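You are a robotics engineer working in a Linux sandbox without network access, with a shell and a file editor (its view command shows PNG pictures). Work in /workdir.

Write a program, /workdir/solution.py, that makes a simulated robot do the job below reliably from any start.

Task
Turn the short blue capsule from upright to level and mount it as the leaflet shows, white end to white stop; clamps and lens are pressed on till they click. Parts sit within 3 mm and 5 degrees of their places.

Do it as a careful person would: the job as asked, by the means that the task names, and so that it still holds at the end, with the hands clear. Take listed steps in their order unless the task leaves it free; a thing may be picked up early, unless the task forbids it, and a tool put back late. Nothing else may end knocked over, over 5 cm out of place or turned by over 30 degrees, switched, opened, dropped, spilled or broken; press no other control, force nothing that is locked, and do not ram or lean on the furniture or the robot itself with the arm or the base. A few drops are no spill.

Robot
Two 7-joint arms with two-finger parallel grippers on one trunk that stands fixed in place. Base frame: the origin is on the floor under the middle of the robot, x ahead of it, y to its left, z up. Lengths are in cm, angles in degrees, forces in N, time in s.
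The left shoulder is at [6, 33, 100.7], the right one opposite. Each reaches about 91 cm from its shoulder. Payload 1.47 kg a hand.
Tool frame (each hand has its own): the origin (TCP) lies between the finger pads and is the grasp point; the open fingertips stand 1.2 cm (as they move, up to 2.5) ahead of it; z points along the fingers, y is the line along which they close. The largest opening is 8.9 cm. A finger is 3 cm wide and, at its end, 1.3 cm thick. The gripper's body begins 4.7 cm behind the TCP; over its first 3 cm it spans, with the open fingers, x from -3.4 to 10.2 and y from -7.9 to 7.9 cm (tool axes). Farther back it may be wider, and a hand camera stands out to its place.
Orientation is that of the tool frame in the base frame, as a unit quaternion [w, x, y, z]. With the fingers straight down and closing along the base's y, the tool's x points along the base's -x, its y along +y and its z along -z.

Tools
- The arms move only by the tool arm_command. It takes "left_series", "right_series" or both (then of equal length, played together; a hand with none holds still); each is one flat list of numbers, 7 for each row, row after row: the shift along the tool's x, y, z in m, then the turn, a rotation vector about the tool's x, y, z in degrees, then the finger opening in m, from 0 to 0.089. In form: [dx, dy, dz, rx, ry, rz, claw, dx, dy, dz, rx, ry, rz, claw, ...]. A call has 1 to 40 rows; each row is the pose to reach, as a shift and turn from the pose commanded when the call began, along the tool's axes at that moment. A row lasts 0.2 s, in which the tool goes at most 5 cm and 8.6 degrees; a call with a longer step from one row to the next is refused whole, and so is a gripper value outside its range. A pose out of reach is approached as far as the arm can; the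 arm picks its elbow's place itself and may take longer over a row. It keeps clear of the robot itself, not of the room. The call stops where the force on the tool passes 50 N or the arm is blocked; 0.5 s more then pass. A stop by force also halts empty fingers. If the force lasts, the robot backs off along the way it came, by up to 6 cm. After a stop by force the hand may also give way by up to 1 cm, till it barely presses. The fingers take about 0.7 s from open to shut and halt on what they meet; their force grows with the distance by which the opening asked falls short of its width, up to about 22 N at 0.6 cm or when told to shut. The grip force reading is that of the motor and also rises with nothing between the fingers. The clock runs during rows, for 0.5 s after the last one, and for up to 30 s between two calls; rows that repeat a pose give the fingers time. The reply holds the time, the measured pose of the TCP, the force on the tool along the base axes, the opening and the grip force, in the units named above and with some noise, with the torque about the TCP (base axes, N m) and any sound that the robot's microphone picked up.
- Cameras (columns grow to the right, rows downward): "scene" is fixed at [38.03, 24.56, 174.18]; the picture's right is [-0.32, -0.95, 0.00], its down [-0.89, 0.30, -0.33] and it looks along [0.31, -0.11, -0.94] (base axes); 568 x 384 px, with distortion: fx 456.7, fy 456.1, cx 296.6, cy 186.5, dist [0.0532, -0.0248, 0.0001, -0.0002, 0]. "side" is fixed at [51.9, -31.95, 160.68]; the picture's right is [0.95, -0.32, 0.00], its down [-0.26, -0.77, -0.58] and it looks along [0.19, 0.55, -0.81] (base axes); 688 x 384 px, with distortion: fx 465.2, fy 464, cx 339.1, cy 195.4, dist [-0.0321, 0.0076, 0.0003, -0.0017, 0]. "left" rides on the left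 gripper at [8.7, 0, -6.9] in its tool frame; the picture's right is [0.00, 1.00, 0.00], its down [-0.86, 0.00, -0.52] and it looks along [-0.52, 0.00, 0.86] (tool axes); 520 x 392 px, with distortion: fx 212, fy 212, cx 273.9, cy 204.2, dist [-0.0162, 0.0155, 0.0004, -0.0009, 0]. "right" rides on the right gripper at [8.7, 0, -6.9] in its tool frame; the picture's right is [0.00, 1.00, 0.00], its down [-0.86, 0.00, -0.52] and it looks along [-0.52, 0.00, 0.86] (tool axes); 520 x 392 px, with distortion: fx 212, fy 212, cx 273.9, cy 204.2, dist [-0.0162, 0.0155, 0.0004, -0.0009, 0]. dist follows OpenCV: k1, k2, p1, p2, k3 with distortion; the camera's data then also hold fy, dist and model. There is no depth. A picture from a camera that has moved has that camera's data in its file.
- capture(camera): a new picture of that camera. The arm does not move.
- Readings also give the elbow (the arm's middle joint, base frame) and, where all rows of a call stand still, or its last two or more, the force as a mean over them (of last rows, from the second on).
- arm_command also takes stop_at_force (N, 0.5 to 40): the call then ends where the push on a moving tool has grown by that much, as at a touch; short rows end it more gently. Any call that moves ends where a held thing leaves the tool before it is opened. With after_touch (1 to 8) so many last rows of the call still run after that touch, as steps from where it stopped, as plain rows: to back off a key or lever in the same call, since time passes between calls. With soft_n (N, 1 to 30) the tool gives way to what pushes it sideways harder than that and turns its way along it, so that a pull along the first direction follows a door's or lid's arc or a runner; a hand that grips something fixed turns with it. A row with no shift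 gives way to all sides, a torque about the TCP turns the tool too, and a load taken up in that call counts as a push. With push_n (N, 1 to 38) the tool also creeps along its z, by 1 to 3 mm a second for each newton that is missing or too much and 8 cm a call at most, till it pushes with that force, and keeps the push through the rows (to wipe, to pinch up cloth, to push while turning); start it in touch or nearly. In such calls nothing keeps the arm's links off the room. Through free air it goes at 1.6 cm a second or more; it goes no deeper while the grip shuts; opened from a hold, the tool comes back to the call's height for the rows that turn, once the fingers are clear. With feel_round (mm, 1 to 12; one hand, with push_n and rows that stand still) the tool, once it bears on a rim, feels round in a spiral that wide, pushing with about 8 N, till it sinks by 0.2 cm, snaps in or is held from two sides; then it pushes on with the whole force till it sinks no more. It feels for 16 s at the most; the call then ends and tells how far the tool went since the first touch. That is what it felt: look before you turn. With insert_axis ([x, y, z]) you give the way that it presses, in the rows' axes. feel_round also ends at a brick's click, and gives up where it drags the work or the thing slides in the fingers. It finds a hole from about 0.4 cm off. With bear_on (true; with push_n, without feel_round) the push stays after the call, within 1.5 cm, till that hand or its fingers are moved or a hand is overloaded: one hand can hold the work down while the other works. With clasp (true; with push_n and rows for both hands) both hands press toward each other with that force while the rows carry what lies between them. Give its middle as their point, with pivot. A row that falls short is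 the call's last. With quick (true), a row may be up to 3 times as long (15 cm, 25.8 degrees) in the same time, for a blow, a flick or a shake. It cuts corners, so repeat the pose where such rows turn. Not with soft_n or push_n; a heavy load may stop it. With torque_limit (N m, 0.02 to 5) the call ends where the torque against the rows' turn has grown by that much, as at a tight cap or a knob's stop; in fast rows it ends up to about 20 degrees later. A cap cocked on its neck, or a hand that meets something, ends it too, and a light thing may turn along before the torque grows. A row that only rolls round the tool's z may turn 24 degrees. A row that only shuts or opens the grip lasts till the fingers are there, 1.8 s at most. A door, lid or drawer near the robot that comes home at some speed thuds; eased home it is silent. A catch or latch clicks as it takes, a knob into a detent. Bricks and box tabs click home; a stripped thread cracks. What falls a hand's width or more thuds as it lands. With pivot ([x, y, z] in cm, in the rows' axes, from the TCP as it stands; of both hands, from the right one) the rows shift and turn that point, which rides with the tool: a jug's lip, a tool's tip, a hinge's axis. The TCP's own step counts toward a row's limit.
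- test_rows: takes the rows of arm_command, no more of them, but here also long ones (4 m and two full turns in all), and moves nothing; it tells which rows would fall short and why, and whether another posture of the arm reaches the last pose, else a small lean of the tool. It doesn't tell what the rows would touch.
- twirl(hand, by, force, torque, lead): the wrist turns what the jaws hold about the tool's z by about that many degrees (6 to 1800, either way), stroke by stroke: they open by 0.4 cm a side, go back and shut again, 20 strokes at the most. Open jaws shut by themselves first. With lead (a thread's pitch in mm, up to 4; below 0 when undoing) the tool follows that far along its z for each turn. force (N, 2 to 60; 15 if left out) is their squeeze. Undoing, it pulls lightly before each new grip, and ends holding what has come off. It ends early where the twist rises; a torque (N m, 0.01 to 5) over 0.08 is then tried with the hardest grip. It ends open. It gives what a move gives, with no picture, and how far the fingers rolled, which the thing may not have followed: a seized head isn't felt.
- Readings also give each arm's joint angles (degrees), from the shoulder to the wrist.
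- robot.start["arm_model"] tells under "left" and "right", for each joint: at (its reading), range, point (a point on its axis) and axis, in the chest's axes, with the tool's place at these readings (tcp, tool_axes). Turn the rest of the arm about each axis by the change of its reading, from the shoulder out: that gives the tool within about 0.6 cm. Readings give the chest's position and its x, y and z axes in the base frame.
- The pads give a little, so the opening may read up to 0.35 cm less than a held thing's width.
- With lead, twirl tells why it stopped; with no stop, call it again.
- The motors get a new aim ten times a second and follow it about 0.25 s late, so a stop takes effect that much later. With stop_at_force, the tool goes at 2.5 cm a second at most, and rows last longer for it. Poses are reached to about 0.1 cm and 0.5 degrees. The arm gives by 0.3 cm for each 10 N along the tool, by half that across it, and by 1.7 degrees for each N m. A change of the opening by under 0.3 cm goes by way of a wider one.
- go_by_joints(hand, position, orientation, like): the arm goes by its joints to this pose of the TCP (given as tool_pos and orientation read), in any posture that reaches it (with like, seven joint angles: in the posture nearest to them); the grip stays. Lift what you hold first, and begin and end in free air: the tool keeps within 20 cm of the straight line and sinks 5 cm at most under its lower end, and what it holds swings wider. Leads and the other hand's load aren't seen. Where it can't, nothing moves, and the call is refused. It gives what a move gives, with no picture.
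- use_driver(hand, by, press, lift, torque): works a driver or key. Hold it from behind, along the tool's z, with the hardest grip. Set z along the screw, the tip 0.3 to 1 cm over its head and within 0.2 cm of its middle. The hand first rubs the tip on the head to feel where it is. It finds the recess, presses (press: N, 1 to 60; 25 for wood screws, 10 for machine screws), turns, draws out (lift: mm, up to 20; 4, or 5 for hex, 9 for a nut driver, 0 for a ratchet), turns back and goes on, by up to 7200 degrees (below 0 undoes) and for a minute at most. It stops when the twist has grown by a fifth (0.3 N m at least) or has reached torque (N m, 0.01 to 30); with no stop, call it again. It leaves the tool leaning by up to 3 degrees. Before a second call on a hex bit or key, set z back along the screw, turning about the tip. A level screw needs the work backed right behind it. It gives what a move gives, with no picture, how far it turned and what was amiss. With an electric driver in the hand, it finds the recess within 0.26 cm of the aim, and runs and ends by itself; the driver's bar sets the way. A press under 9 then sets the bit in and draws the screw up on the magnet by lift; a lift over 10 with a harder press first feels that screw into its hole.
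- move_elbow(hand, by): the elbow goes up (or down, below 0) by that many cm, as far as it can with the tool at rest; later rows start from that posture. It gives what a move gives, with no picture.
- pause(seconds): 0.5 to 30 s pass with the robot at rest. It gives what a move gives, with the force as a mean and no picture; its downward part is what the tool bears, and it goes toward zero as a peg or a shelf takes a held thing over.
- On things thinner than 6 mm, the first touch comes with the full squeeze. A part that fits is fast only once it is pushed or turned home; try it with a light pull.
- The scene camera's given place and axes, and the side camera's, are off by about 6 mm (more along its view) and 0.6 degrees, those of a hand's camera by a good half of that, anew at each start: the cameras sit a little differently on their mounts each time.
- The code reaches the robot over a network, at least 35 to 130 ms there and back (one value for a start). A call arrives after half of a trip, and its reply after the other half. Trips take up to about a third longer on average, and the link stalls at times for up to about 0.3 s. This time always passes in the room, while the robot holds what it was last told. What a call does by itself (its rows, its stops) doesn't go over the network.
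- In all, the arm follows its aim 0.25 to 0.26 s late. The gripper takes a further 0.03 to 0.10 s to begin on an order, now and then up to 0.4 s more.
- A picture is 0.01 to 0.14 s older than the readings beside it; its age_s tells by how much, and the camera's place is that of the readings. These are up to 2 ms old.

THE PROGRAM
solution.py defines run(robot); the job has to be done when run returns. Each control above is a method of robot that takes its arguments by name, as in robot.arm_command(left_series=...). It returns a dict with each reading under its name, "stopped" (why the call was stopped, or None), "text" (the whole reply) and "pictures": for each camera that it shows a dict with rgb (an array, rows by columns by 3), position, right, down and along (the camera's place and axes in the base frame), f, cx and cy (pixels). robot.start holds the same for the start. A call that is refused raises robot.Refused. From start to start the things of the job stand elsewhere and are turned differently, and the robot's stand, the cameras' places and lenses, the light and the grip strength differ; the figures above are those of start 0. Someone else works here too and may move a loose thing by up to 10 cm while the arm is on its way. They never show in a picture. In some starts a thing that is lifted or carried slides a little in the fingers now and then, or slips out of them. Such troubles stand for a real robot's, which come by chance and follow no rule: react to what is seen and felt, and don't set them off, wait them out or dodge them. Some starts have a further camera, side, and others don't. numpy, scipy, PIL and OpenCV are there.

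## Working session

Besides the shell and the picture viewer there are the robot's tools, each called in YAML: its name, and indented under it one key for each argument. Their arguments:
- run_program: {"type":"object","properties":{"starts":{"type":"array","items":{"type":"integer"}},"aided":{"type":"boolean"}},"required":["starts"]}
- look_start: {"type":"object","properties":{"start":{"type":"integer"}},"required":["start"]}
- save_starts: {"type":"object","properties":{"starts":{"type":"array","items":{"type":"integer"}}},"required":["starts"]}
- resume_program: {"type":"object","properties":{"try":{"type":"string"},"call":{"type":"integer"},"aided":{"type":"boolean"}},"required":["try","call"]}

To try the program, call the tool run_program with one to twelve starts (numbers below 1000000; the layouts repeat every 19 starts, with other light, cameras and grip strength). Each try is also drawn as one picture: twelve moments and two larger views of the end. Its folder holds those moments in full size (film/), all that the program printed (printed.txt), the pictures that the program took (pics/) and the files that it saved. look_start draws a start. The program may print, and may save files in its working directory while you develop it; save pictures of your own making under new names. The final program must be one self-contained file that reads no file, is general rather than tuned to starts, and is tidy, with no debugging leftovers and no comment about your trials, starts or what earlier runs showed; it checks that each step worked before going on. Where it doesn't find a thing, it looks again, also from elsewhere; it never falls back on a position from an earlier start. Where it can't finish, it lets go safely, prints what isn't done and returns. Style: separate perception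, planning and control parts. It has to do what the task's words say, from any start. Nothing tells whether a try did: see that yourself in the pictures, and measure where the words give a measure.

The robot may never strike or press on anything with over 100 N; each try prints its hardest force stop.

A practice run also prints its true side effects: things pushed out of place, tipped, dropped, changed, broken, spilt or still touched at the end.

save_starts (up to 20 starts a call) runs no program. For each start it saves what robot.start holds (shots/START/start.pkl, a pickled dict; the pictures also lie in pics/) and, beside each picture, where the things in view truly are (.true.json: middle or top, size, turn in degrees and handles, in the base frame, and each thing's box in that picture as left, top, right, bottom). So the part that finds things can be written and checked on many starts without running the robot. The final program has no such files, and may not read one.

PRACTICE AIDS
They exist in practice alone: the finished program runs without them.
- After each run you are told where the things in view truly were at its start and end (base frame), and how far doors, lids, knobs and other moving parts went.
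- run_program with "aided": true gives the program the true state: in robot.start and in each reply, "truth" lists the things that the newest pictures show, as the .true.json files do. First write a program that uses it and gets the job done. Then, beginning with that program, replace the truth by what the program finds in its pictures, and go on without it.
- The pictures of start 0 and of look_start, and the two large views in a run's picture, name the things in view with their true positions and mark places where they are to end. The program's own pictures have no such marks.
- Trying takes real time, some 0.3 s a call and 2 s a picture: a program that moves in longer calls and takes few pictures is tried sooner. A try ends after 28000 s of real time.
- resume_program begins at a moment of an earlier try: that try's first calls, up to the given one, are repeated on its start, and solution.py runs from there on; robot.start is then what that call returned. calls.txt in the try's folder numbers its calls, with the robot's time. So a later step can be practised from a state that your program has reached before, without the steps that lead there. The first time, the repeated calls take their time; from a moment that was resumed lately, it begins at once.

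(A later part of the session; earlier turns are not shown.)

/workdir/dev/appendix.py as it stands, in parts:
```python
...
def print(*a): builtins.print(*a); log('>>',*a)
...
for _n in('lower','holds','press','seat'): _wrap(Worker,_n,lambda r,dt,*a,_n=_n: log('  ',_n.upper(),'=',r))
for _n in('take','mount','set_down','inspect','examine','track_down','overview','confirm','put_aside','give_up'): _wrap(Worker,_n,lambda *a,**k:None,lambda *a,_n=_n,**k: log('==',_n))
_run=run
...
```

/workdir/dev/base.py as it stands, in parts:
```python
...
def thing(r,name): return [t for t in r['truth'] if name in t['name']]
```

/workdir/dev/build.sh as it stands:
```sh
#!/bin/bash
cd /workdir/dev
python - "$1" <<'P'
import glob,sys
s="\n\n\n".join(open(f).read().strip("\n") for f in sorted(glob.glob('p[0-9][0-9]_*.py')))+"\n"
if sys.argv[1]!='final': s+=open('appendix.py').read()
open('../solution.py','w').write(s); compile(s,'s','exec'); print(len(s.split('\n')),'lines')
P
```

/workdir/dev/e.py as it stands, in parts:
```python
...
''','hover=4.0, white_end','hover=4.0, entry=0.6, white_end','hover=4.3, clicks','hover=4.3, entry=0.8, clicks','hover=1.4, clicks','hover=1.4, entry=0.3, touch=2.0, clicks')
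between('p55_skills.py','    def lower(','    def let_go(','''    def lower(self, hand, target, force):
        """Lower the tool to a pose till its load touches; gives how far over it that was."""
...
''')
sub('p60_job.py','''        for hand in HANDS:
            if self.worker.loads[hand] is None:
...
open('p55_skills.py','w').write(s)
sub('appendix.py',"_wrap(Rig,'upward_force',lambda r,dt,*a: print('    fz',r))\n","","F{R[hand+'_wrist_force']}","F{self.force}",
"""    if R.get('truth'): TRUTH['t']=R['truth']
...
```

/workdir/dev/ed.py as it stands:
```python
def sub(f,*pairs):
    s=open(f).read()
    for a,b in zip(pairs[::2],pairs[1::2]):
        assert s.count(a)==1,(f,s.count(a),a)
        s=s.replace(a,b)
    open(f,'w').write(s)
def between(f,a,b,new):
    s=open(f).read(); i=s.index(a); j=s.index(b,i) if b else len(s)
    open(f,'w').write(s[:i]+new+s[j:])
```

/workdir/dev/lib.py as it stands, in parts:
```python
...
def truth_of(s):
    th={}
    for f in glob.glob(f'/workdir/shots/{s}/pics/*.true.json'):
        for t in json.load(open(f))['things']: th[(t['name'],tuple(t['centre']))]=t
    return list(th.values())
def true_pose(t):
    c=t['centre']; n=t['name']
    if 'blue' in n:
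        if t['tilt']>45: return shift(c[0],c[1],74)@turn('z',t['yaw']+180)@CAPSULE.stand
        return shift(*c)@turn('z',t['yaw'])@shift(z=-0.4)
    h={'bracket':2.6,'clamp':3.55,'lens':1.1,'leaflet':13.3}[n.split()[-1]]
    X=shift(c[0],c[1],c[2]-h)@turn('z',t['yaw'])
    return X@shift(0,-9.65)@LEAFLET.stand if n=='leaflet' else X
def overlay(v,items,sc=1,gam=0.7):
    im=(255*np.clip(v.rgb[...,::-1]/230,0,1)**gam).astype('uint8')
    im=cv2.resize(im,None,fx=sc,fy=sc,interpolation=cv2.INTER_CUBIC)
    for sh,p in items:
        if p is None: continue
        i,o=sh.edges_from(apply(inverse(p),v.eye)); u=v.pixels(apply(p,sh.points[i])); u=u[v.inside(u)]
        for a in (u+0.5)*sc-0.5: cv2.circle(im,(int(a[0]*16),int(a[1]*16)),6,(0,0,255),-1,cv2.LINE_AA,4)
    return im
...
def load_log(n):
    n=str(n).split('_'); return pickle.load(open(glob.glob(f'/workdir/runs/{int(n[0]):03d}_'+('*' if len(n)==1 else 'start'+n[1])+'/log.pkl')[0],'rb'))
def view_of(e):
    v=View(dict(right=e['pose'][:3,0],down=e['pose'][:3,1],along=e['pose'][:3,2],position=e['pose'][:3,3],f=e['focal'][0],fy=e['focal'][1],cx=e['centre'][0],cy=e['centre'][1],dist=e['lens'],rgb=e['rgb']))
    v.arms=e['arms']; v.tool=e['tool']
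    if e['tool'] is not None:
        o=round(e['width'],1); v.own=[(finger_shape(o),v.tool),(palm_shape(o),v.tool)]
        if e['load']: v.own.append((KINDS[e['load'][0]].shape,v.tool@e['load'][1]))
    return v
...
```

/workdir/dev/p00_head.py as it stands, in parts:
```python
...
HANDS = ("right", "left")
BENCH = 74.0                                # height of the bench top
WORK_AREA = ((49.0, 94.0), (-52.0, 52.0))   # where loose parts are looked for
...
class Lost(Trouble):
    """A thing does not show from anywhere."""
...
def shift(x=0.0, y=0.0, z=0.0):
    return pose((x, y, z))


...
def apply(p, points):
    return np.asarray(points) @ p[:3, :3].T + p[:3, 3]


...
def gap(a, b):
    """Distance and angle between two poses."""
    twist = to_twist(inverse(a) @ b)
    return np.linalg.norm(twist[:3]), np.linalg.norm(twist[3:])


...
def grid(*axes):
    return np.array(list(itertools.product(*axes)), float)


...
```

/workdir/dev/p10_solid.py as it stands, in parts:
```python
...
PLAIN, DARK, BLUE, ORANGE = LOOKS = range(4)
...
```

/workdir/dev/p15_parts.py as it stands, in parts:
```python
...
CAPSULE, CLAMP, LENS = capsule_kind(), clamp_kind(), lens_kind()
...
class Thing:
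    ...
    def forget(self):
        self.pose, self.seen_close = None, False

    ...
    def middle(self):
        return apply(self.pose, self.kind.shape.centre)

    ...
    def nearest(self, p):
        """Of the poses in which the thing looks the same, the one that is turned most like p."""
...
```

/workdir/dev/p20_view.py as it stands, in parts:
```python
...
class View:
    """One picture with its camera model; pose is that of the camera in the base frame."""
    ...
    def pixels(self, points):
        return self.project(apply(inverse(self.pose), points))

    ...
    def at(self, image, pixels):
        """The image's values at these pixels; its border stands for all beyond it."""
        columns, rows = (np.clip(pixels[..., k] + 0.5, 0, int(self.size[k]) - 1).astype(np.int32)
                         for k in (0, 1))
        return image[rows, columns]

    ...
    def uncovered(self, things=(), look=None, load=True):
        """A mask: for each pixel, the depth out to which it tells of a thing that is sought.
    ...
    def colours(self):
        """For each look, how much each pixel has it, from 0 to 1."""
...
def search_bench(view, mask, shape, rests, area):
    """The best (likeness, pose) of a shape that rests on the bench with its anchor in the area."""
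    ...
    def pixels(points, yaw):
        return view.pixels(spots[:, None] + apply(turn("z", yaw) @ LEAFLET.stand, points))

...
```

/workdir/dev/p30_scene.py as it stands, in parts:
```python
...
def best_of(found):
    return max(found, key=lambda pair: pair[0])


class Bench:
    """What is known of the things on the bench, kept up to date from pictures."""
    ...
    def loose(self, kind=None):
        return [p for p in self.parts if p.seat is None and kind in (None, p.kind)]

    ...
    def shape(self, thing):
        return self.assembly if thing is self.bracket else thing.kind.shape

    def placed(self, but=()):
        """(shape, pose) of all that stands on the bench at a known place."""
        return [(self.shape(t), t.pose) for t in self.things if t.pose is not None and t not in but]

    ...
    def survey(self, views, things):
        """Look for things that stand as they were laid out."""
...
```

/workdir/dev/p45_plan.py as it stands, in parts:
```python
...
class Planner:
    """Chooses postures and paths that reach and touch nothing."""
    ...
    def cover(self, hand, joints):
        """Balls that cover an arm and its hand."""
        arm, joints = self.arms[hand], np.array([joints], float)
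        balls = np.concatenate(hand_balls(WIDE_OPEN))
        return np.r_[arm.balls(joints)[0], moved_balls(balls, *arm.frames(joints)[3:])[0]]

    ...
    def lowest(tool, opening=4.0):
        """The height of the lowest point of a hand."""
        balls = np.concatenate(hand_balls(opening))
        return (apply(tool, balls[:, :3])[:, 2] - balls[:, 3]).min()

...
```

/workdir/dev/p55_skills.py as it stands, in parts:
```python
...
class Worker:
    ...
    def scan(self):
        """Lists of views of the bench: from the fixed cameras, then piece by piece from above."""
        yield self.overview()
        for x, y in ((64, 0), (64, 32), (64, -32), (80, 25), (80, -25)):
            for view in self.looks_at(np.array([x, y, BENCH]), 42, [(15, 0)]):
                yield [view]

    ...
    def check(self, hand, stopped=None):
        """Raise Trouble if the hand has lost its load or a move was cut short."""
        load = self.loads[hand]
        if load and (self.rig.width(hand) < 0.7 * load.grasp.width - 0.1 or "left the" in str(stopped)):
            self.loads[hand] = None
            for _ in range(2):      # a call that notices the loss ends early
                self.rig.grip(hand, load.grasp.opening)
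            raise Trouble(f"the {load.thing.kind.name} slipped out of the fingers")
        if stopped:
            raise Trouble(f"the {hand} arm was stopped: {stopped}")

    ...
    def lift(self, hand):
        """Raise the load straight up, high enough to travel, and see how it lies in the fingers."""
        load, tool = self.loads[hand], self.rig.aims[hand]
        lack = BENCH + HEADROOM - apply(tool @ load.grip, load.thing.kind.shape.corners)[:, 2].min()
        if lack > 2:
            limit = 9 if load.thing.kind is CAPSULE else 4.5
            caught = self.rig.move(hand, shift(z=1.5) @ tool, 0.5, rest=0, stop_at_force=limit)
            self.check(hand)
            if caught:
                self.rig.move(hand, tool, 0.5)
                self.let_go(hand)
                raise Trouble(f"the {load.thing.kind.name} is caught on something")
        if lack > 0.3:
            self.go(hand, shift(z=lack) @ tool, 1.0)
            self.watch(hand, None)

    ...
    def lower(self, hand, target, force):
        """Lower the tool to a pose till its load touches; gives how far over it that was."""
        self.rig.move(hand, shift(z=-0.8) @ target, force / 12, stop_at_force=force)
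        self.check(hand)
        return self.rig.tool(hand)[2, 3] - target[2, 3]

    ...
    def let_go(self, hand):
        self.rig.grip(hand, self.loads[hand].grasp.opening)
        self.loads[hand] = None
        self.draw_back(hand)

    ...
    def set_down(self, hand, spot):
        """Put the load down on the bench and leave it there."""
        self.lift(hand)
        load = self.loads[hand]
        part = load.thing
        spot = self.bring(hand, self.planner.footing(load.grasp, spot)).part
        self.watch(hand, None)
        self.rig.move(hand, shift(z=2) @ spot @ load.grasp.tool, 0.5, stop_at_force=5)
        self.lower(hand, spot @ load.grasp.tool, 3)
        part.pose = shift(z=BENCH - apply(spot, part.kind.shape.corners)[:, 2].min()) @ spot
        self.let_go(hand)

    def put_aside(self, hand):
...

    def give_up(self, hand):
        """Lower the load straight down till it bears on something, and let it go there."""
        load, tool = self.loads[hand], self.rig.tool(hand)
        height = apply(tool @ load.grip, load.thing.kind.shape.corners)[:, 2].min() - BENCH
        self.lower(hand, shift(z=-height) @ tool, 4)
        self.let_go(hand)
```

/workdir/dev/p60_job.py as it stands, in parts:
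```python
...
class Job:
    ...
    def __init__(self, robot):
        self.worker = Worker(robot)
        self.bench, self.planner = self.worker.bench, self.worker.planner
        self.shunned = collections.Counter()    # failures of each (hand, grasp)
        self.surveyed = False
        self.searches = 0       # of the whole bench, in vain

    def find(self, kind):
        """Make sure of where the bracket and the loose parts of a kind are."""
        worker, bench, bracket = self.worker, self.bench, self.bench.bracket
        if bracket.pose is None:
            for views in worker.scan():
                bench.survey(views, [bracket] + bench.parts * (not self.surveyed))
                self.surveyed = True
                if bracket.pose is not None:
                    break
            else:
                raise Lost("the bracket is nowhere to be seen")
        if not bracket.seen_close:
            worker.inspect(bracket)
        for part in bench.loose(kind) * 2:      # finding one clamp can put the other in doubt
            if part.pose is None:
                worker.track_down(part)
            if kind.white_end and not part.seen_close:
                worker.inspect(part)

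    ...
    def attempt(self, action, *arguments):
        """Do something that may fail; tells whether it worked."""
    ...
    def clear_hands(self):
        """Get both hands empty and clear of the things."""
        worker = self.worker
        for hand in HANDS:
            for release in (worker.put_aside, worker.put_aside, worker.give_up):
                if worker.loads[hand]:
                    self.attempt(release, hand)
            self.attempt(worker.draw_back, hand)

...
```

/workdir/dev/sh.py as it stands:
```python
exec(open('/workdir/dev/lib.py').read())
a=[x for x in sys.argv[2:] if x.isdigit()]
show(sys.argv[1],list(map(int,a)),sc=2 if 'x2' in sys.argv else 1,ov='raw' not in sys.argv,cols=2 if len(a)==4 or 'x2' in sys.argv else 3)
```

```bash
cd /workdir/dev; cat > /tmp/e5.py <<'E'
exec(open('/workdir/dev/ed.py').read())
sub('p55_skills.py','''        self.lower(hand, spot @ load.grasp.tool, 3)
        part.pose = shift(z=BENCH - apply(spot, part.kind.shape.corners)[:, 2].min()) @ spot
        self.let_go(hand)
''','''        self.check(hand)
        self.touch_down(hand, shift(z=BENCH - apply(spot, kind.shape.corners)[:, 2].min()) @ spot)
''','''        load = self.loads[hand]
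        part = load.thing
        spot = self.bring''','''        load = self.loads[hand]
        kind = load.thing.kind
        spot = self.bring''')
between('p55_skills.py','    def give_up',None,'''    def touch_down(self, hand, spot=None):
        """Lower the hand till it or its load bears on something; leave the load there, at spot."""
        load, tool = self.loads[hand], self.rig.tool(hand)
        self.lower(hand, shift(z=BENCH - self.planner.lowest(tool, load.grasp.width)) @ tool, 3)
        load.thing.pose = spot
        self.let_go(hand)
''')
sub('p60_job.py','worker.give_up','worker.touch_down')
sub('appendix.py',"'give_up'","'touch_down'")
E
python /tmp/e5.py; cd ../runs; grep -B12 -A12 "Trouble" 032_start105/log.txt | sed -E 's/ +/ /g; s/stopped in row ([0-9]+).*/STOP\1/' | cut -c1-170 | head -70
```

```text
 #87 t=186.7 l goj at [51.97 46.19 97.77] e[-0.13 0.04 0.03] F[ 0.2 -0.3 -0.4] w8.86 q[-29 2 1 116 30 67 -61] 
 #88 t=188.6 l goj at [60.38 29.83 87.14] e[-0.09 -0.04 -0.09] F[ 0.5 -0.1 0.5] w8.86 q[ -9 19 -2 117 61 54 -122] 
 #89 t=189.4 l rows1 at [60.36 29.87 87.15] e[-0.11 -0. -0.08] F[-0.16 -0.05 -0.24] w8.86 
 #90 t=190.5 l rows3 at [60.36 29.87 87.15] e[-0.11 -0. -0.08] F[-0.31 0.02 -0.21] w8.86 
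 look 18 left 1.0s 
 search clamp 0.00 None 0.0s
 search clamp 0.98 [72.54 26.65 74. ] 0.8s
 refine clamp [72.76 26.61 74. ] d [-0.09 0.21 0. -0.32] 0.81 
 search clamp 0.00 None 0.0s
 search clamp 0.00 None 0.0s
 search lens 0.99 [69.87 11.22 74. ] 0.1s
 refine lens [69.78 11.41 74. ] d [-0.17 0.11 0. -0. ] 1.00 
>> Trouble: the clamp is not where the grasp was planned.
ROUTE clamp left g0 c=0.0 q=[ 6 46 -1 64 0 70 60] at [72.76 26.61 74. ] up[0. 0. 1.] -> left g0 c=0.0 q=[26 27 2 94 -1 58 28] at [58.31 6. 74. ] up[0. 0. 1.] DOWN 5.7s
== take
 #92 t=201.6 l goj at [63.9 26.44 90.27] e[-0.14 -0. -0.01] F[ 0.5 -0.5 -0.1] w8.86 q[ -1 26 -2 96 30 64 -31] 
 #93 t=204.2 l goj at [68.71 27.1 94.84] e[-0.07 0.11 -0.15] F[-0.1 -0.1 -0.1] w8.86 q[ 7 33 -2 74 1 72 60] 
 #94 t=205.2 l goj at [72.79 26.55 86.99] e[ 0.03 -0.06 0. ] F[0.7 0.3 0.7] w8.86 q[ 7 46 -2 66 2 68 60] 
 #95 t=205.9 l rows1 at [72.75 26.58 86.97] e[-0.01 -0.03 -0.02] F[-0.34 -0.1 -0.05] w8.86 
 #96 t=207.1 l rows3 at [72.76 26.58 86.98] e[-0. -0.03 -0.01] F[ 0.2 -0.15 0.17] w8.86 
 look 19 left 0.9s 
 refine clamp [72.78 26.66 74. ] d [-0.05 -0.02 0. -0.5 ] 0.85 
 search clamp 0.00 None 0.0s
 search clamp 0.00 None 0.0s
 refine lens [69.85 11.68 74. ] d [0.12 0.07 0. 0. ] 1.00 
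--
ROUTE clamp left g0 c=0.0 q=[ 10 25 0 97 0 57 120] at [63. 22.97 74. ] up[0. 0. 1.] -> left g0 c=0.0 q=[26 27 2 94 -1 58 28] at [58.31 6. 74. ] up[0. 0. 1.] DOWN 2.1s
== take
 #154 t=310.5 r goj at [ 57.47 -44.07 99.78] e[-0.06 -0.03 -0.08] F[-0.2 0.1 -0.4] w8.87 q[ -9 10 -4 100 1 70 -13] 
 #155 t=312.1 r goj at [ 34.34 -61.46 107.36] e[-0.04 -0.08 -0.04] F[-0.5 0.2 0. ] w8.87 q[-43 -15 -2 115 0 80 0] 
 #156 t=314.9 l goj at [53.95 48.15 98.76] e[-0.09 0.11 -0.11] F[ 0.1 -0.1 0. ] w8.89 q[-15 6 -2 107 0 68 61] 
 #157 t=316.8 l goj at [63.06 23.03 87.02] e[0.06 0.06 0.03] F[-0.5 -0.9 0.1] w8.89 q[ 10 26 0 98 0 55 120] 
 #158 t=318.3 l rows1 at [62.96 23.03 87.03] e[-0.04 0.06 0.04] F[-0.13 0.11 0.02] w8.89 
 #159 t=319.5 l rows3 at [62.95 23.03 87.01] e[-0.05 0.06 0.02] F[-0.14 -0.26 0.17] w8.89 
 look 33 left 0.0s 
 search clamp 0.00 None 0.1s
 search clamp 0.68 [60.18 34.46 74. ] 0.6s
 refine clamp [60.13 34.23 74. ] d [-0.04 0.23 0. -3.95] 0.14 
>> Trouble: the clamp is no longer where it was.
== track_down
== overview
 #161 t=322.8 l goj at [53.93 48.23 98.82] e[-0.03 0.05 -0.08] F[-0.6 0. 0.2] w8.89 q[-11 6 -7 107 1 68 59] 
 #162 t=324.9 l goj at [ 34.42 61.48 107.42] e[0.04 0.06 0.02] F[ 0.6 -1.2 -0.6] w8.89 q[-44 -15 -1 115 0 80 0] 
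 look 34 scene 0.0s 
 look 35 side 0.0s 
 search clamp 0.93 [55.12 36.1 74.8 ] 1.2s
 search clamp 0.87 [55.1 36.74 74.8 ] 1.6s
== examine
 #165 t=330.5 l goj at [ 43.98 53.49 103.56] e[ 0.04 -0.1 0. ] F[ 0.9 -0.2 -0.9] w8.89 q[-17 -10 -9 116 -6 73 41] 
 #166 t=332.1 l goj at [51.16 41.54 99.64] e[ 0.11 -0.06 -0.04] F[-0.7 -1.3 -0.1] w8.89 q[ 16 -4 -21 117 -13 67 84] 
 #167 t=333.8 l goj at [53.86 26.69 96.5 ] e[-0.02 0.02 -0.03] F[ 0.3 -0.4 0.1] w8.89 q[ 24 1 -9 118 -21 60 126] 
```

```bash
cd /workdir/runs; grep -E "^ROUTE|search (clamp|lens).*[0-9]\]|look" 032_start105/log.txt | sed -E 's/ q=\[[^]]*\]//g; s/ +/ /g' | cut -c1-170 | head -48; cd ../dev; python sh.py 32_105 0 18 19 33 34 35; ls ../runs/032_start105/film
```

```text
 look 0 scene 0.0s 
 look 1 side 0.0s 
 look 2 right 0.6s [-0.3 0.18 0.34 0.01 -0.01 -0.38]
 look 3 right 0.6s [-0.28 0.19 0.34 0.03 -0.1 -0.34]
ROUTE capsule left g34 c=0.2 at [ 61.31 -23.36 82.48] up[1. 0. 0.] -> left g34 c=0.8 at [ 59.83 -33. 76.22] up[0. 0. 1.] DOWN 2.0s
 look 4 left 0.7s [ 0.19 -0.24 -0.41 -0. 0.19 -0.02]
 look 5 left 0.7s [ 0.19 -0.24 -0.42 0.02 0.18 0.01]
 look 6 left 0.6s 
 look 7 left 0.7s 
 look 8 left 0.0s 
 look 9 left 0.0s 
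 look 10 right 0.6s 
ROUTE capsule right g15 c=0.0 at [ 59.74 -32.73 76.22] up[0. 0. 1.] -> right g15 c=0.0 at [67.7 -7.46 78.08] up[0. 0. 1.] SEAT 1.7s
 look 11 right 0.6s 
 look 12 right 0.7s 
 look 13 right 0.8s 
 look 14 right 0.0s 
 look 15 right 0.0s 
 look 16 right 0.0s 
 look 17 right 1.0s 
ROUTE clamp left g7 c=1.2 at [62.32 25.07 74. ] up[0. 0. 1.] -> left g7 c=0.8 at [58.31 6. 74. ] up[0. 0. 1.] DOWN 4.7s
 look 18 left 1.0s 
ROUTE clamp left g0 c=0.0 at [72.76 26.61 74. ] up[0. 0. 1.] -> left g0 c=0.0 at [58.31 6. 74. ] up[0. 0. 1.] DOWN 5.7s
 look 19 left 0.9s 
 look 20 left 0.8s 
 look 21 left 0.0s 
 look 22 left 0.0s 
 look 23 left 0.0s 
ROUTE clamp right g0 c=0.0 at [58.31 6. 74. ] up[0. 0. 1.] -> right g0 c=0.2 at [ 64.49 -10.75 74.85] up[0. 0. 1.] SEAT 6.9s
 look 24 right 0.0s 
 look 25 right 0.0s 
 look 26 right 0.0s 
 look 27 right 0.0s 
 look 28 right 0.0s 
 look 29 right 0.0s 
 look 30 right 0.0s 
 look 31 right 0.0s 
 look 32 right 0.0s 
ROUTE clamp left g0 c=0.0 at [63. 22.97 74. ] up[0. 0. 1.] -> left g0 c=0.0 at [58.31 6. 74. ] up[0. 0. 1.] DOWN 2.1s
 look 33 left 0.0s 
 look 34 scene 0.0s 
 look 35 side 0.0s 
 look 36 left 0.0s 
 look 37 left 0.0s 
 look 38 left 0.0s 
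ROUTE clamp left g14 c=0.7 at [54.98 36.97 74.8 ] up[ 1. -0. 0.] -> left g14 c=0.5 at [58.31 6. 74. ] up[0. 0. 1.] DOWN 1.9s
 look 39 left 0.0s 
 look 40 left 0.0s 
00_0s.png
01_32s.png
02_59s.png
03_84s.png
04_111s.png
05_141s.png
06_182s.png
07_239s.png
08_300s.png
09_367s.png
10_454s.png
11_535s.png
```

View /workdir/m1.png

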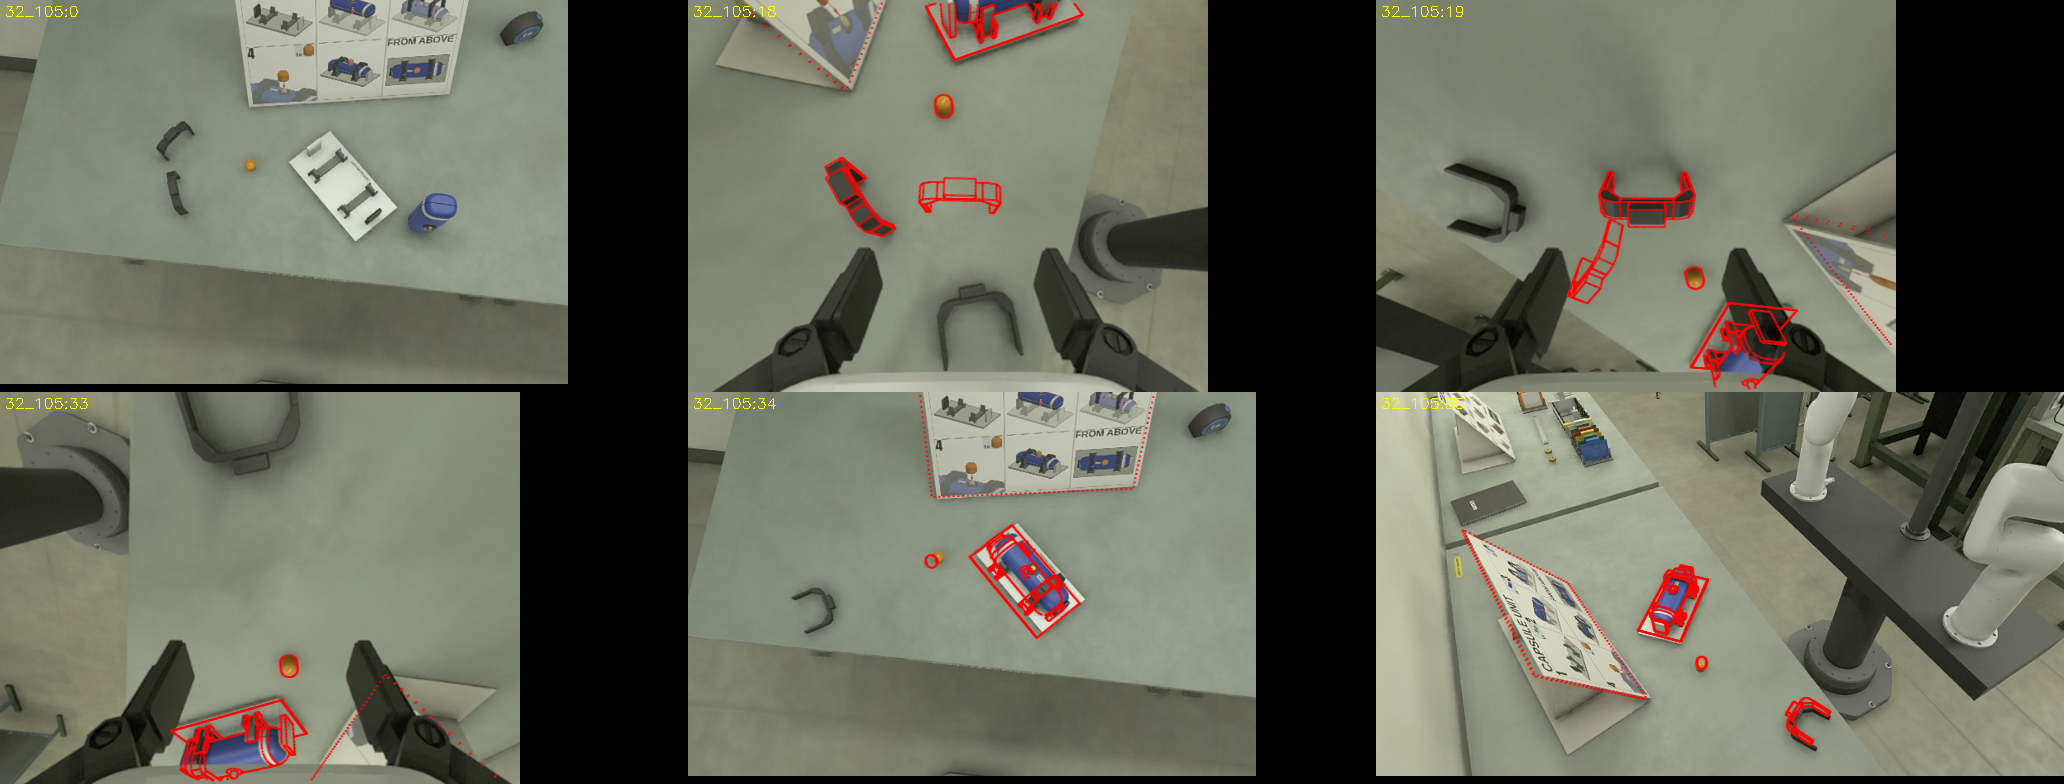

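save_starts:
  starts: [200,201,202,203,204,205,206,207,208,209,210,211,212,213,214,215,216,217,218,105]

```text
shots/200: start.pkl, pics/000_scene.true.json, pics/000_right.true.json, pics/000_left.true.json, pics/000_side.true.json
shots/201: start.pkl, pics/000_scene.true.json, pics/000_right.true.json, pics/000_left.true.json, pics/000_side.true.json
shots/202: start.pkl, pics/000_scene.true.json, pics/000_right.true.json, pics/000_left.true.json, pics/000_side.true.json
shots/203: start.pkl, pics/000_scene.true.json, pics/000_right.true.json, pics/000_left.true.json, pics/000_side.true.json
shots/204: start.pkl, pics/000_scene.true.json, pics/000_right.true.json, pics/000_left.true.json, pics/000_side.true.json
shots/205: start.pkl, pics/000_scene.true.json, pics/000_right.true.json, pics/000_left.true.json, pics/000_side.true.json
shots/206: start.pkl, pics/000_scene.true.json, pics/000_right.true.json, pics/000_left.true.json, pics/000_side.true.json
shots/207: start.pkl, pics/000_scene.true.json, pics/000_right.true.json, pics/000_left.true.json, pics/000_side.true.json
shots/208: start.pkl, pics/000_scene.true.json, pics/000_right.true.json, pics/000_left.true.json, pics/000_side.true.json
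shots/209: start.pkl, pics/000_scene.true.json, pics/000_right.true.json, pics/000_left.true.json, pics/000_side.true.json
shots/210: start.pkl, pics/000_scene.true.json, pics/000_right.true.json, pics/000_left.true.json, pics/000_side.true.json
shots/211: start.pkl, pics/000_scene.true.json, pics/000_right.true.json, pics/000_left.true.json, pics/000_side.true.json
shots/212: start.pkl, pics/000_scene.true.json, pics/000_right.true.json, pics/000_left.true.json, pics/000_side.true.json
shots/213: start.pkl, pics/000_scene.true.json, pics/000_right.true.json, pics/000_left.true.json, pics/000_side.true.json
shots/214: start.pkl, pics/000_scene.true.json, pics/000_right.true.json, pics/000_left.true.json, pics/000_side.true.json
shots/215: start.pkl, pics/000_scene.true.json, pics/000_right.true.json, pics/000_left.true.json, pics/000_side.true.json
shots/216: start.pkl, pics/000_scene.true.json, pics/000_right.true.json, pics/000_left.true.json, pics/000_side.true.json
shots/217: start.pkl, pics/000_scene.true.json, pics/000_right.true.json, pics/000_left.true.json, pics/000_side.true.json
shots/218: start.pkl, pics/000_scene.true.json, pics/000_right.true.json, pics/000_left.true.json, pics/000_side.true.json
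shots/105: start.pkl, pics/000_scene.true.json, pics/000_right.true.json, pics/000_left.true.json, pics/000_side.true.json
```

```bash
cd /workdir/dev; ls ../shots | tr '\n' ' '; ls t*.py
```

```text
0 1 10 105 11 12 13 14 15 16 17 18 2 200 201 202 203 204 205 206 207 208 209 210 211 212 213 214 215 216 217 218 3 4 5 6 7 8 9 t.py
t1.py
t2.py
t3.py
t4.py
t5.py
t6.py
tfall.py
tgrip.py
tnear.py
tplan.py
tslide.py
tsurv.py
```

```bash
cd /workdir/dev; export OMP_NUM_THREADS=1 OPENBLAS_NUM_THREADS=1; cat tsurv.py; cat > /tmp/e6.py <<'E'
exec(open('/workdir/dev/ed.py').read())
between('p30_scene.py','''        others = self.placed(but=[thing])
        return best_of(search_bench''','''    def survey''','''        shape, others = self.shape(thing), self.placed(but=[thing])
        found = [search_bench(view, view.uncovered(others), shape, rests, WORK_AREA) for view in views]
        # Cameras disagree a little, so one of them can show a twin beside where another put it.
        twins = [apply(p, shape.centre) for other, p in others if other is shape]
        return best_of([(0.0, None)] + [
            (score, p) for score, p in found
            if score and all(np.linalg.norm(apply(p, shape.centre) - twin) > 4 for twin in twins)])

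''')
E
python /tmp/e6.py
```

```text
exec(open('lib.py').read())
for n in sys.argv[1:]:
    L=load_log(n); vs=[view_of(e) for e in L[:2] if e['tool'] is None]; T={}
    for e in L[:3]:
        for t in e['truth']: T[t['name'],tuple(t['centre'])]=t
    b=Bench(); t0=time.time(); b.survey(vs,b.things[1:]); out=[]
    for th in b.things[1:]:
        ts=[true_pose(t) for t in T.values() if t['name'].split()[-1]==th.kind.name]
        out.append(th.kind.name+(' NONE' if th.pose is None else ' %.1f/%.0f'%min(gap(Thing(th.kind,q).nearest(th.pose),th.pose) for q in ts)))
    t1=time.time()
    for i in (len(vs),len(vs)+1):
        e=L[i]; v=view_of(e); th=b.things[1+i-len(vs)]; ok=b.measure(v,th); q=[true_pose(t) for t in T.values() if t['name'].split()[-1]==th.kind.name][0]
        out.append(f'| {ok} %.2f/%.1f'%gap(q,th.pose))
    print(n,len(vs),*out,'%.1fs %.1fs'%(t1-t0,time.time()-t1))
```

```bash
cd /workdir/dev; export OMP_NUM_THREADS=1 OPENBLAS_NUM_THREADS=1; cat > tsurv2.py <<'E'
exec(open('lib.py').read())
# survey on saved starts; arms are at their start places here, so some things are hidden
for s in sys.argv[1:]:
    d=pickle.load(open(f'../shots/{s}/start.pkl','rb')); T=truth_of(s)
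    for cams in (('scene','side'),('scene',)):
        b=Bench(); P=Planner(d,b); vs=[]
        for c in cams:
            if c in d['pictures']:
                v=View(d['pictures'][c]); v.arms=np.concatenate([P.cover(h,d[h+'_joint angles']) for h in HANDS]); vs.append(v)
        b.survey(vs,b.things[1:]); out=[]; used=[]
        for th in b.things[1:]:
            ts=[(k,true_pose(t)) for k,t in enumerate(T) if t['name'].split()[-1]==th.kind.name]
            if th.pose is None: out.append(th.kind.name+' NONE'); continue
            g,k=min((gap(Thing(th.kind,q).nearest(th.pose),th.pose),k) for k,q in ts)
            if g[0]>2.6 or k in used or (g[1]>25 and g[1]<155): out.append(th.kind.name+' %.1f/%.0f'%g+(' DUP' if k in used else ''))
            used.append(k)
        print(s,len(vs),'leaf' if b.leaflet.pose is not None else 'NOLEAF',*out)
E
(python tsurv2.py 105 $(seq 200 208) > /tmp/a.txt 2>&1 &); python tsurv2.py $(seq 209 218) > /tmp/b.txt 2>&1; sleep 8; cat /tmp/a.txt /tmp/b.txt; cat > /tmp/ts.py <<'E'
exec(open('lib.py').read())
for n in range(100,112):
    L=load_log(f'32_{n}'); vs=[view_of(e) for e in L[:2] if e['tool'] is None]; b=Bench(); b.survey(vs,b.things[1:])
    print(n,[None if t.pose is None else t.middle[:2].round(1).tolist() for t in b.things[1:]])
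E
python /tmp/ts.py
```

```text
105 2 leaf
105 1 leaf
200 2 leaf
200 1 leaf
201 2 leaf
201 1 leaf
202 2 leaf
202 1 leaf
203 2 leaf
203 1 leaf
204 2 leaf
204 1 leaf
205 2 leaf
205 1 leaf
206 2 leaf
206 1 leaf
207 2 leaf
207 1 leaf
208 2 leaf
208 1 leaf capsule 5.1/85
209 2 leaf
209 1 leaf
210 2 leaf
210 1 leaf
211 2 leaf bracket 34.4/40
211 1 leaf bracket 34.4/40 clamp 32.4/6 clamp 24.4/9 DUP
212 2 leaf
212 1 leaf
213 2 leaf
213 1 leaf
214 2 leaf
214 1 leaf
215 2 leaf
215 1 leaf
216 2 leaf
216 1 leaf
217 2 leaf
217 1 leaf
218 2 leaf
218 1 leaf
100 [[61.3, -2.3], [70.6, -24.3], [75.4, 27.1], [66.9, 16.1], [73.8, -7.6]]
101 [[69.1, -4.4], [75.7, -23.1], [57.6, 28.5], [72.8, 19.5], [68.7, 34.6]]
102 [[68.1, 2.5], [61.4, -21.0], [58.9, 31.8], [65.7, 17.3], [54.8, -7.2]]
103 [[72.9, -14.9], [74.0, -34.0], [71.3, 26.3], [79.5, 2.7], [74.0, 11.8]]
104 [[72.7, -12.2], [62.8, -27.2], [68.4, 25.6], [60.4, 16.5], [68.2, 2.8]]
105 [[68.3, -6.7], [63.0, -24.3], [63.0, 23.0], [73.2, 25.2], [70.6, 9.9]]
106 [[68.3, 15.2], [72.8, -23.3], [61.8, 27.4], [65.2, 32.0], [78.7, -0.0]]
107 [[72.2, -15.0], [55.5, -23.3], [61.0, 23.0], [55.2, -1.9], [62.5, 2.0]]
108 [[63.6, -9.9], [67.2, -33.6], [74.5, 19.2], [59.8, 12.7], [82.4, 17.8]]
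109 [[66.5, -1.3], [55.9, -22.2], [71.2, 16.0], [72.8, 26.4], [81.4, 23.4]]
110 [[68.3, 0.4], [60.2, -23.4], [72.7, 21.0], [56.9, 10.1], [60.7, -14.0]]
111 [[63.4, -4.8], [54.1, -24.3], [61.1, 10.7], [75.7, 18.4], [69.0, -18.1]]
```

```bash
cd /workdir/dev; export OMP_NUM_THREADS=1 OPENBLAS_NUM_THREADS=1; cat > /tmp/tv.py <<'E'
exec(open('lib.py').read())
ims=[]
for s in (211,208):
    d=pickle.load(open(f'../shots/{s}/start.pkl','rb')); b=Bench(); P=Planner(d,b)
    v=View(d['pictures']['scene']); v.arms=np.concatenate([P.cover(h,d[h+'_joint angles']) for h in HANDS])
    b.survey([v],b.things[1:]); im=overlay(v,b.placed()); m=(v.uncovered()>0)
    dk=np.dstack([v.colours[BLUE],v.colours[DARK],v.colours[ORANGE]])*255; dk[~m]=dk[~m]*0.5+60
    ims.append(np.hstack([im,dk.astype('uint8')])); print([(t['name'],t['centre']) for t in truth_of(s)], v.bench_colour)
w=max(i.shape[1] for i in ims); cv2.imwrite('/workdir/m1.png',np.vstack([cv2.copyMakeBorder(i,0,0,0,w-i.shape[1],0) for i in ims]))
E
python /tmp/tv.py
```

```text
[('capsule bracket', [63.2, 2.2, 76.6]), ('short blue capsule', [61.8, -14.0, 82.5]), ('black strap clamp', [62.7, 36.6, 77.5]), ('black strap clamp', [56.4, 29.6, 77.5]), ('orange lens', [60.6, 21.7, 75.1])] [111. 120. 103.]
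[('capsule bracket', [69.2, 0.5, 76.6]), ('short blue capsule', [60.8, -29.1, 82.5]), ('black strap clamp', [61.3, 27.9, 77.5]), ('black strap clamp', [74.5, 18.4, 77.5]), ('orange lens', [67.8, 20.5, 75.1])] [112. 119. 100.]
```

View /workdir/m1.png

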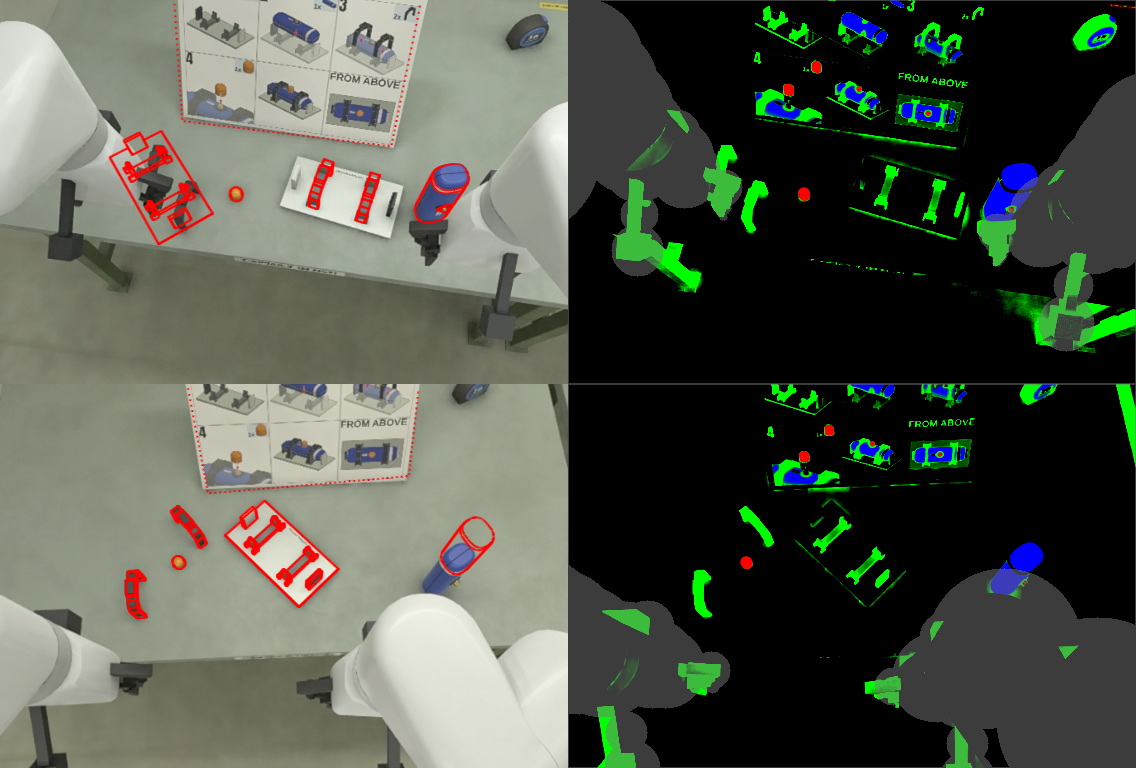

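```bash
cd /workdir/dev; export OMP_NUM_THREADS=1 OPENBLAS_NUM_THREADS=1; cat > /tmp/tv.py <<'E'
exec(open('lib.py').read())
import os
for s in sorted(map(int,os.listdir('../shots'))):
    d=pickle.load(open(f'../shots/{s}/start.pkl','rb')); b=Bench(); P=Planner(d,b); out=[]
    q=[true_pose(t) for t in truth_of(s) if 'bracket' in t['name']][0]
    for c in ('scene','side'):
        if c not in d['pictures']: continue
        v=View(d['pictures'][c]); v.arms=np.concatenate([P.cover(h,d[h+'_joint angles']) for h in HANDS])
        lev=(v.rgb/v.bench_colour).mean(2); m=v.uncovered()
        px=v.pixels(apply(q,grid(np.arange(-8,8.1,1),np.arange(-3,3.1,1),[0.8]))); px=px[v.at(m,px)>0]
        bp=v.pixels(grid(np.arange(53,80,1.5),np.arange(-45,46,1.5),[74])); bp=bp[v.at(m,bp)>0]
        if len(px)>20: out.append('%s plate %.2f bench90 %.2f'%(c,np.percentile(v.at(lev,px),70),np.percentile(v.at(lev,bp),85)))
    print(s,*out)
E
python /tmp/tv.py
```

```text
0 scene plate 1.75 bench90 1.09 side plate 1.45 bench90 1.16
1 scene plate 1.75 bench90 1.12 side plate 1.59 bench90 1.04
2 scene plate 1.73 bench90 1.19 side plate 1.08 bench90 1.07
3 scene plate 1.80 bench90 1.08 side plate 1.20 bench90 1.08
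4 scene plate 1.87 bench90 1.09 side plate 1.36 bench90 1.07
5 scene plate 1.72 bench90 1.13 side plate 1.00 bench90 1.07
6 scene plate 1.71 bench90 1.06 side plate 1.25 bench90 1.12
7 scene plate 1.72 bench90 1.07 side plate 1.01 bench90 1.11
8 scene plate 1.61 bench90 1.05 side plate 1.64 bench90 1.07
9 scene plate 1.67 bench90 1.11 side plate 1.33 bench90 1.07
10 scene plate 1.68 bench90 1.09 side plate 1.37 bench90 1.08
11 scene plate 1.25 bench90 1.06 side plate 1.02 bench90 1.05
12 scene plate 1.75 bench90 1.07 side plate 1.21 bench90 1.07
13 scene plate 1.79 bench90 1.13 side plate 1.49 bench90 1.13
14 scene plate 1.77 bench90 1.05 side plate 1.25 bench90 1.08
15 scene plate 1.61 bench90 1.09 side plate 1.30 bench90 1.08
16 scene plate 1.55 bench90 1.12 side plate 0.89 bench90 1.05
17 scene plate 1.76 bench90 1.04 side plate 1.24 bench90 1.03
18 scene plate 1.65 bench90 1.09 side plate 1.15 bench90 1.08
105 scene plate 1.84 bench90 1.07 side plate 1.20 bench90 1.06
200 scene plate 1.78 bench90 1.05 side plate 1.27 bench90 1.05
201 scene plate 1.60 bench90 1.05 side plate 1.41 bench90 1.04
202 scene plate 1.69 bench90 1.08 side plate 1.16 bench90 1.07
203 scene plate 1.76 bench90 1.10 side plate 1.06 bench90 1.13
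204 scene plate 1.86 bench90 1.07 side plate 1.26 bench90 1.06
205 scene plate 1.89 bench90 1.08 side plate 1.15 bench90 1.11
206 scene plate 1.48 bench90 1.10 side plate 1.39 bench90 1.13
207 scene plate 1.49 bench90 1.06 side plate 1.31 bench90 1.07
208 scene plate 1.60 bench90 1.07 side plate 1.16 bench90 1.06
209 scene plate 1.69 bench90 1.08 side plate 1.11 bench90 1.06
210 scene plate 1.92 bench90 1.09 side plate 1.06 bench90 1.06
211 scene plate 1.64 bench90 1.29 side plate 1.14 bench90 1.10
212 scene plate 1.64 bench90 1.05 side plate 1.00 bench90 1.06
213 scene plate 1.87 bench90 1.10 side plate 1.10 bench90 1.08
214 scene plate 1.80 bench90 1.10 side plate 1.35 bench90 1.15
215 scene plate 1.72 bench90 1.09 side plate 0.93 bench90 1.07
216 scene plate 1.77 bench90 1.09 side plate 1.25 bench90 1.06
217 scene plate 1.80 bench90 1.07 side plate 1.00 bench90 1.08
218 scene plate 1.66 bench90 1.06 side plate 1.36 bench90 1.06
```

```bash
cd /workdir/dev; cat > /tmp/e7.py <<'E'
exec(open('/workdir/dev/ed.py').read())
between('p60_job.py','''    def find(self, kind):''','''        for part in bench.loose(kind) * 2''','''    def find_bracket(self):
        """Survey the bench till the bracket is found and has been measured from close by."""
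        worker, bench, bracket = self.worker, self.bench, self.bench.bracket
        for views in worker.scan():
            bench.survey(views, [bracket] + [p for p in bench.loose() if p.pose is None])
            if bracket.pose is not None and self.attempt(worker.inspect, bracket):
                return
            bracket.forget()
            for clamp in bench.loose(CLAMP):    # from afar, two of them look like its cradles
                clamp.forget()
        raise Lost("the bracket is nowhere to be seen")

    def find(self, kind):
        """Make sure of where the bracket and the loose parts of a kind are."""
        worker, bench = self.worker, self.bench
        if bench.bracket.pose is None:
            self.find_bracket()
''')
sub('p60_job.py','''        self.surveyed = False
''','')
E
python /tmp/e7.py; ./build.sh
```

```text
2355 lines
```

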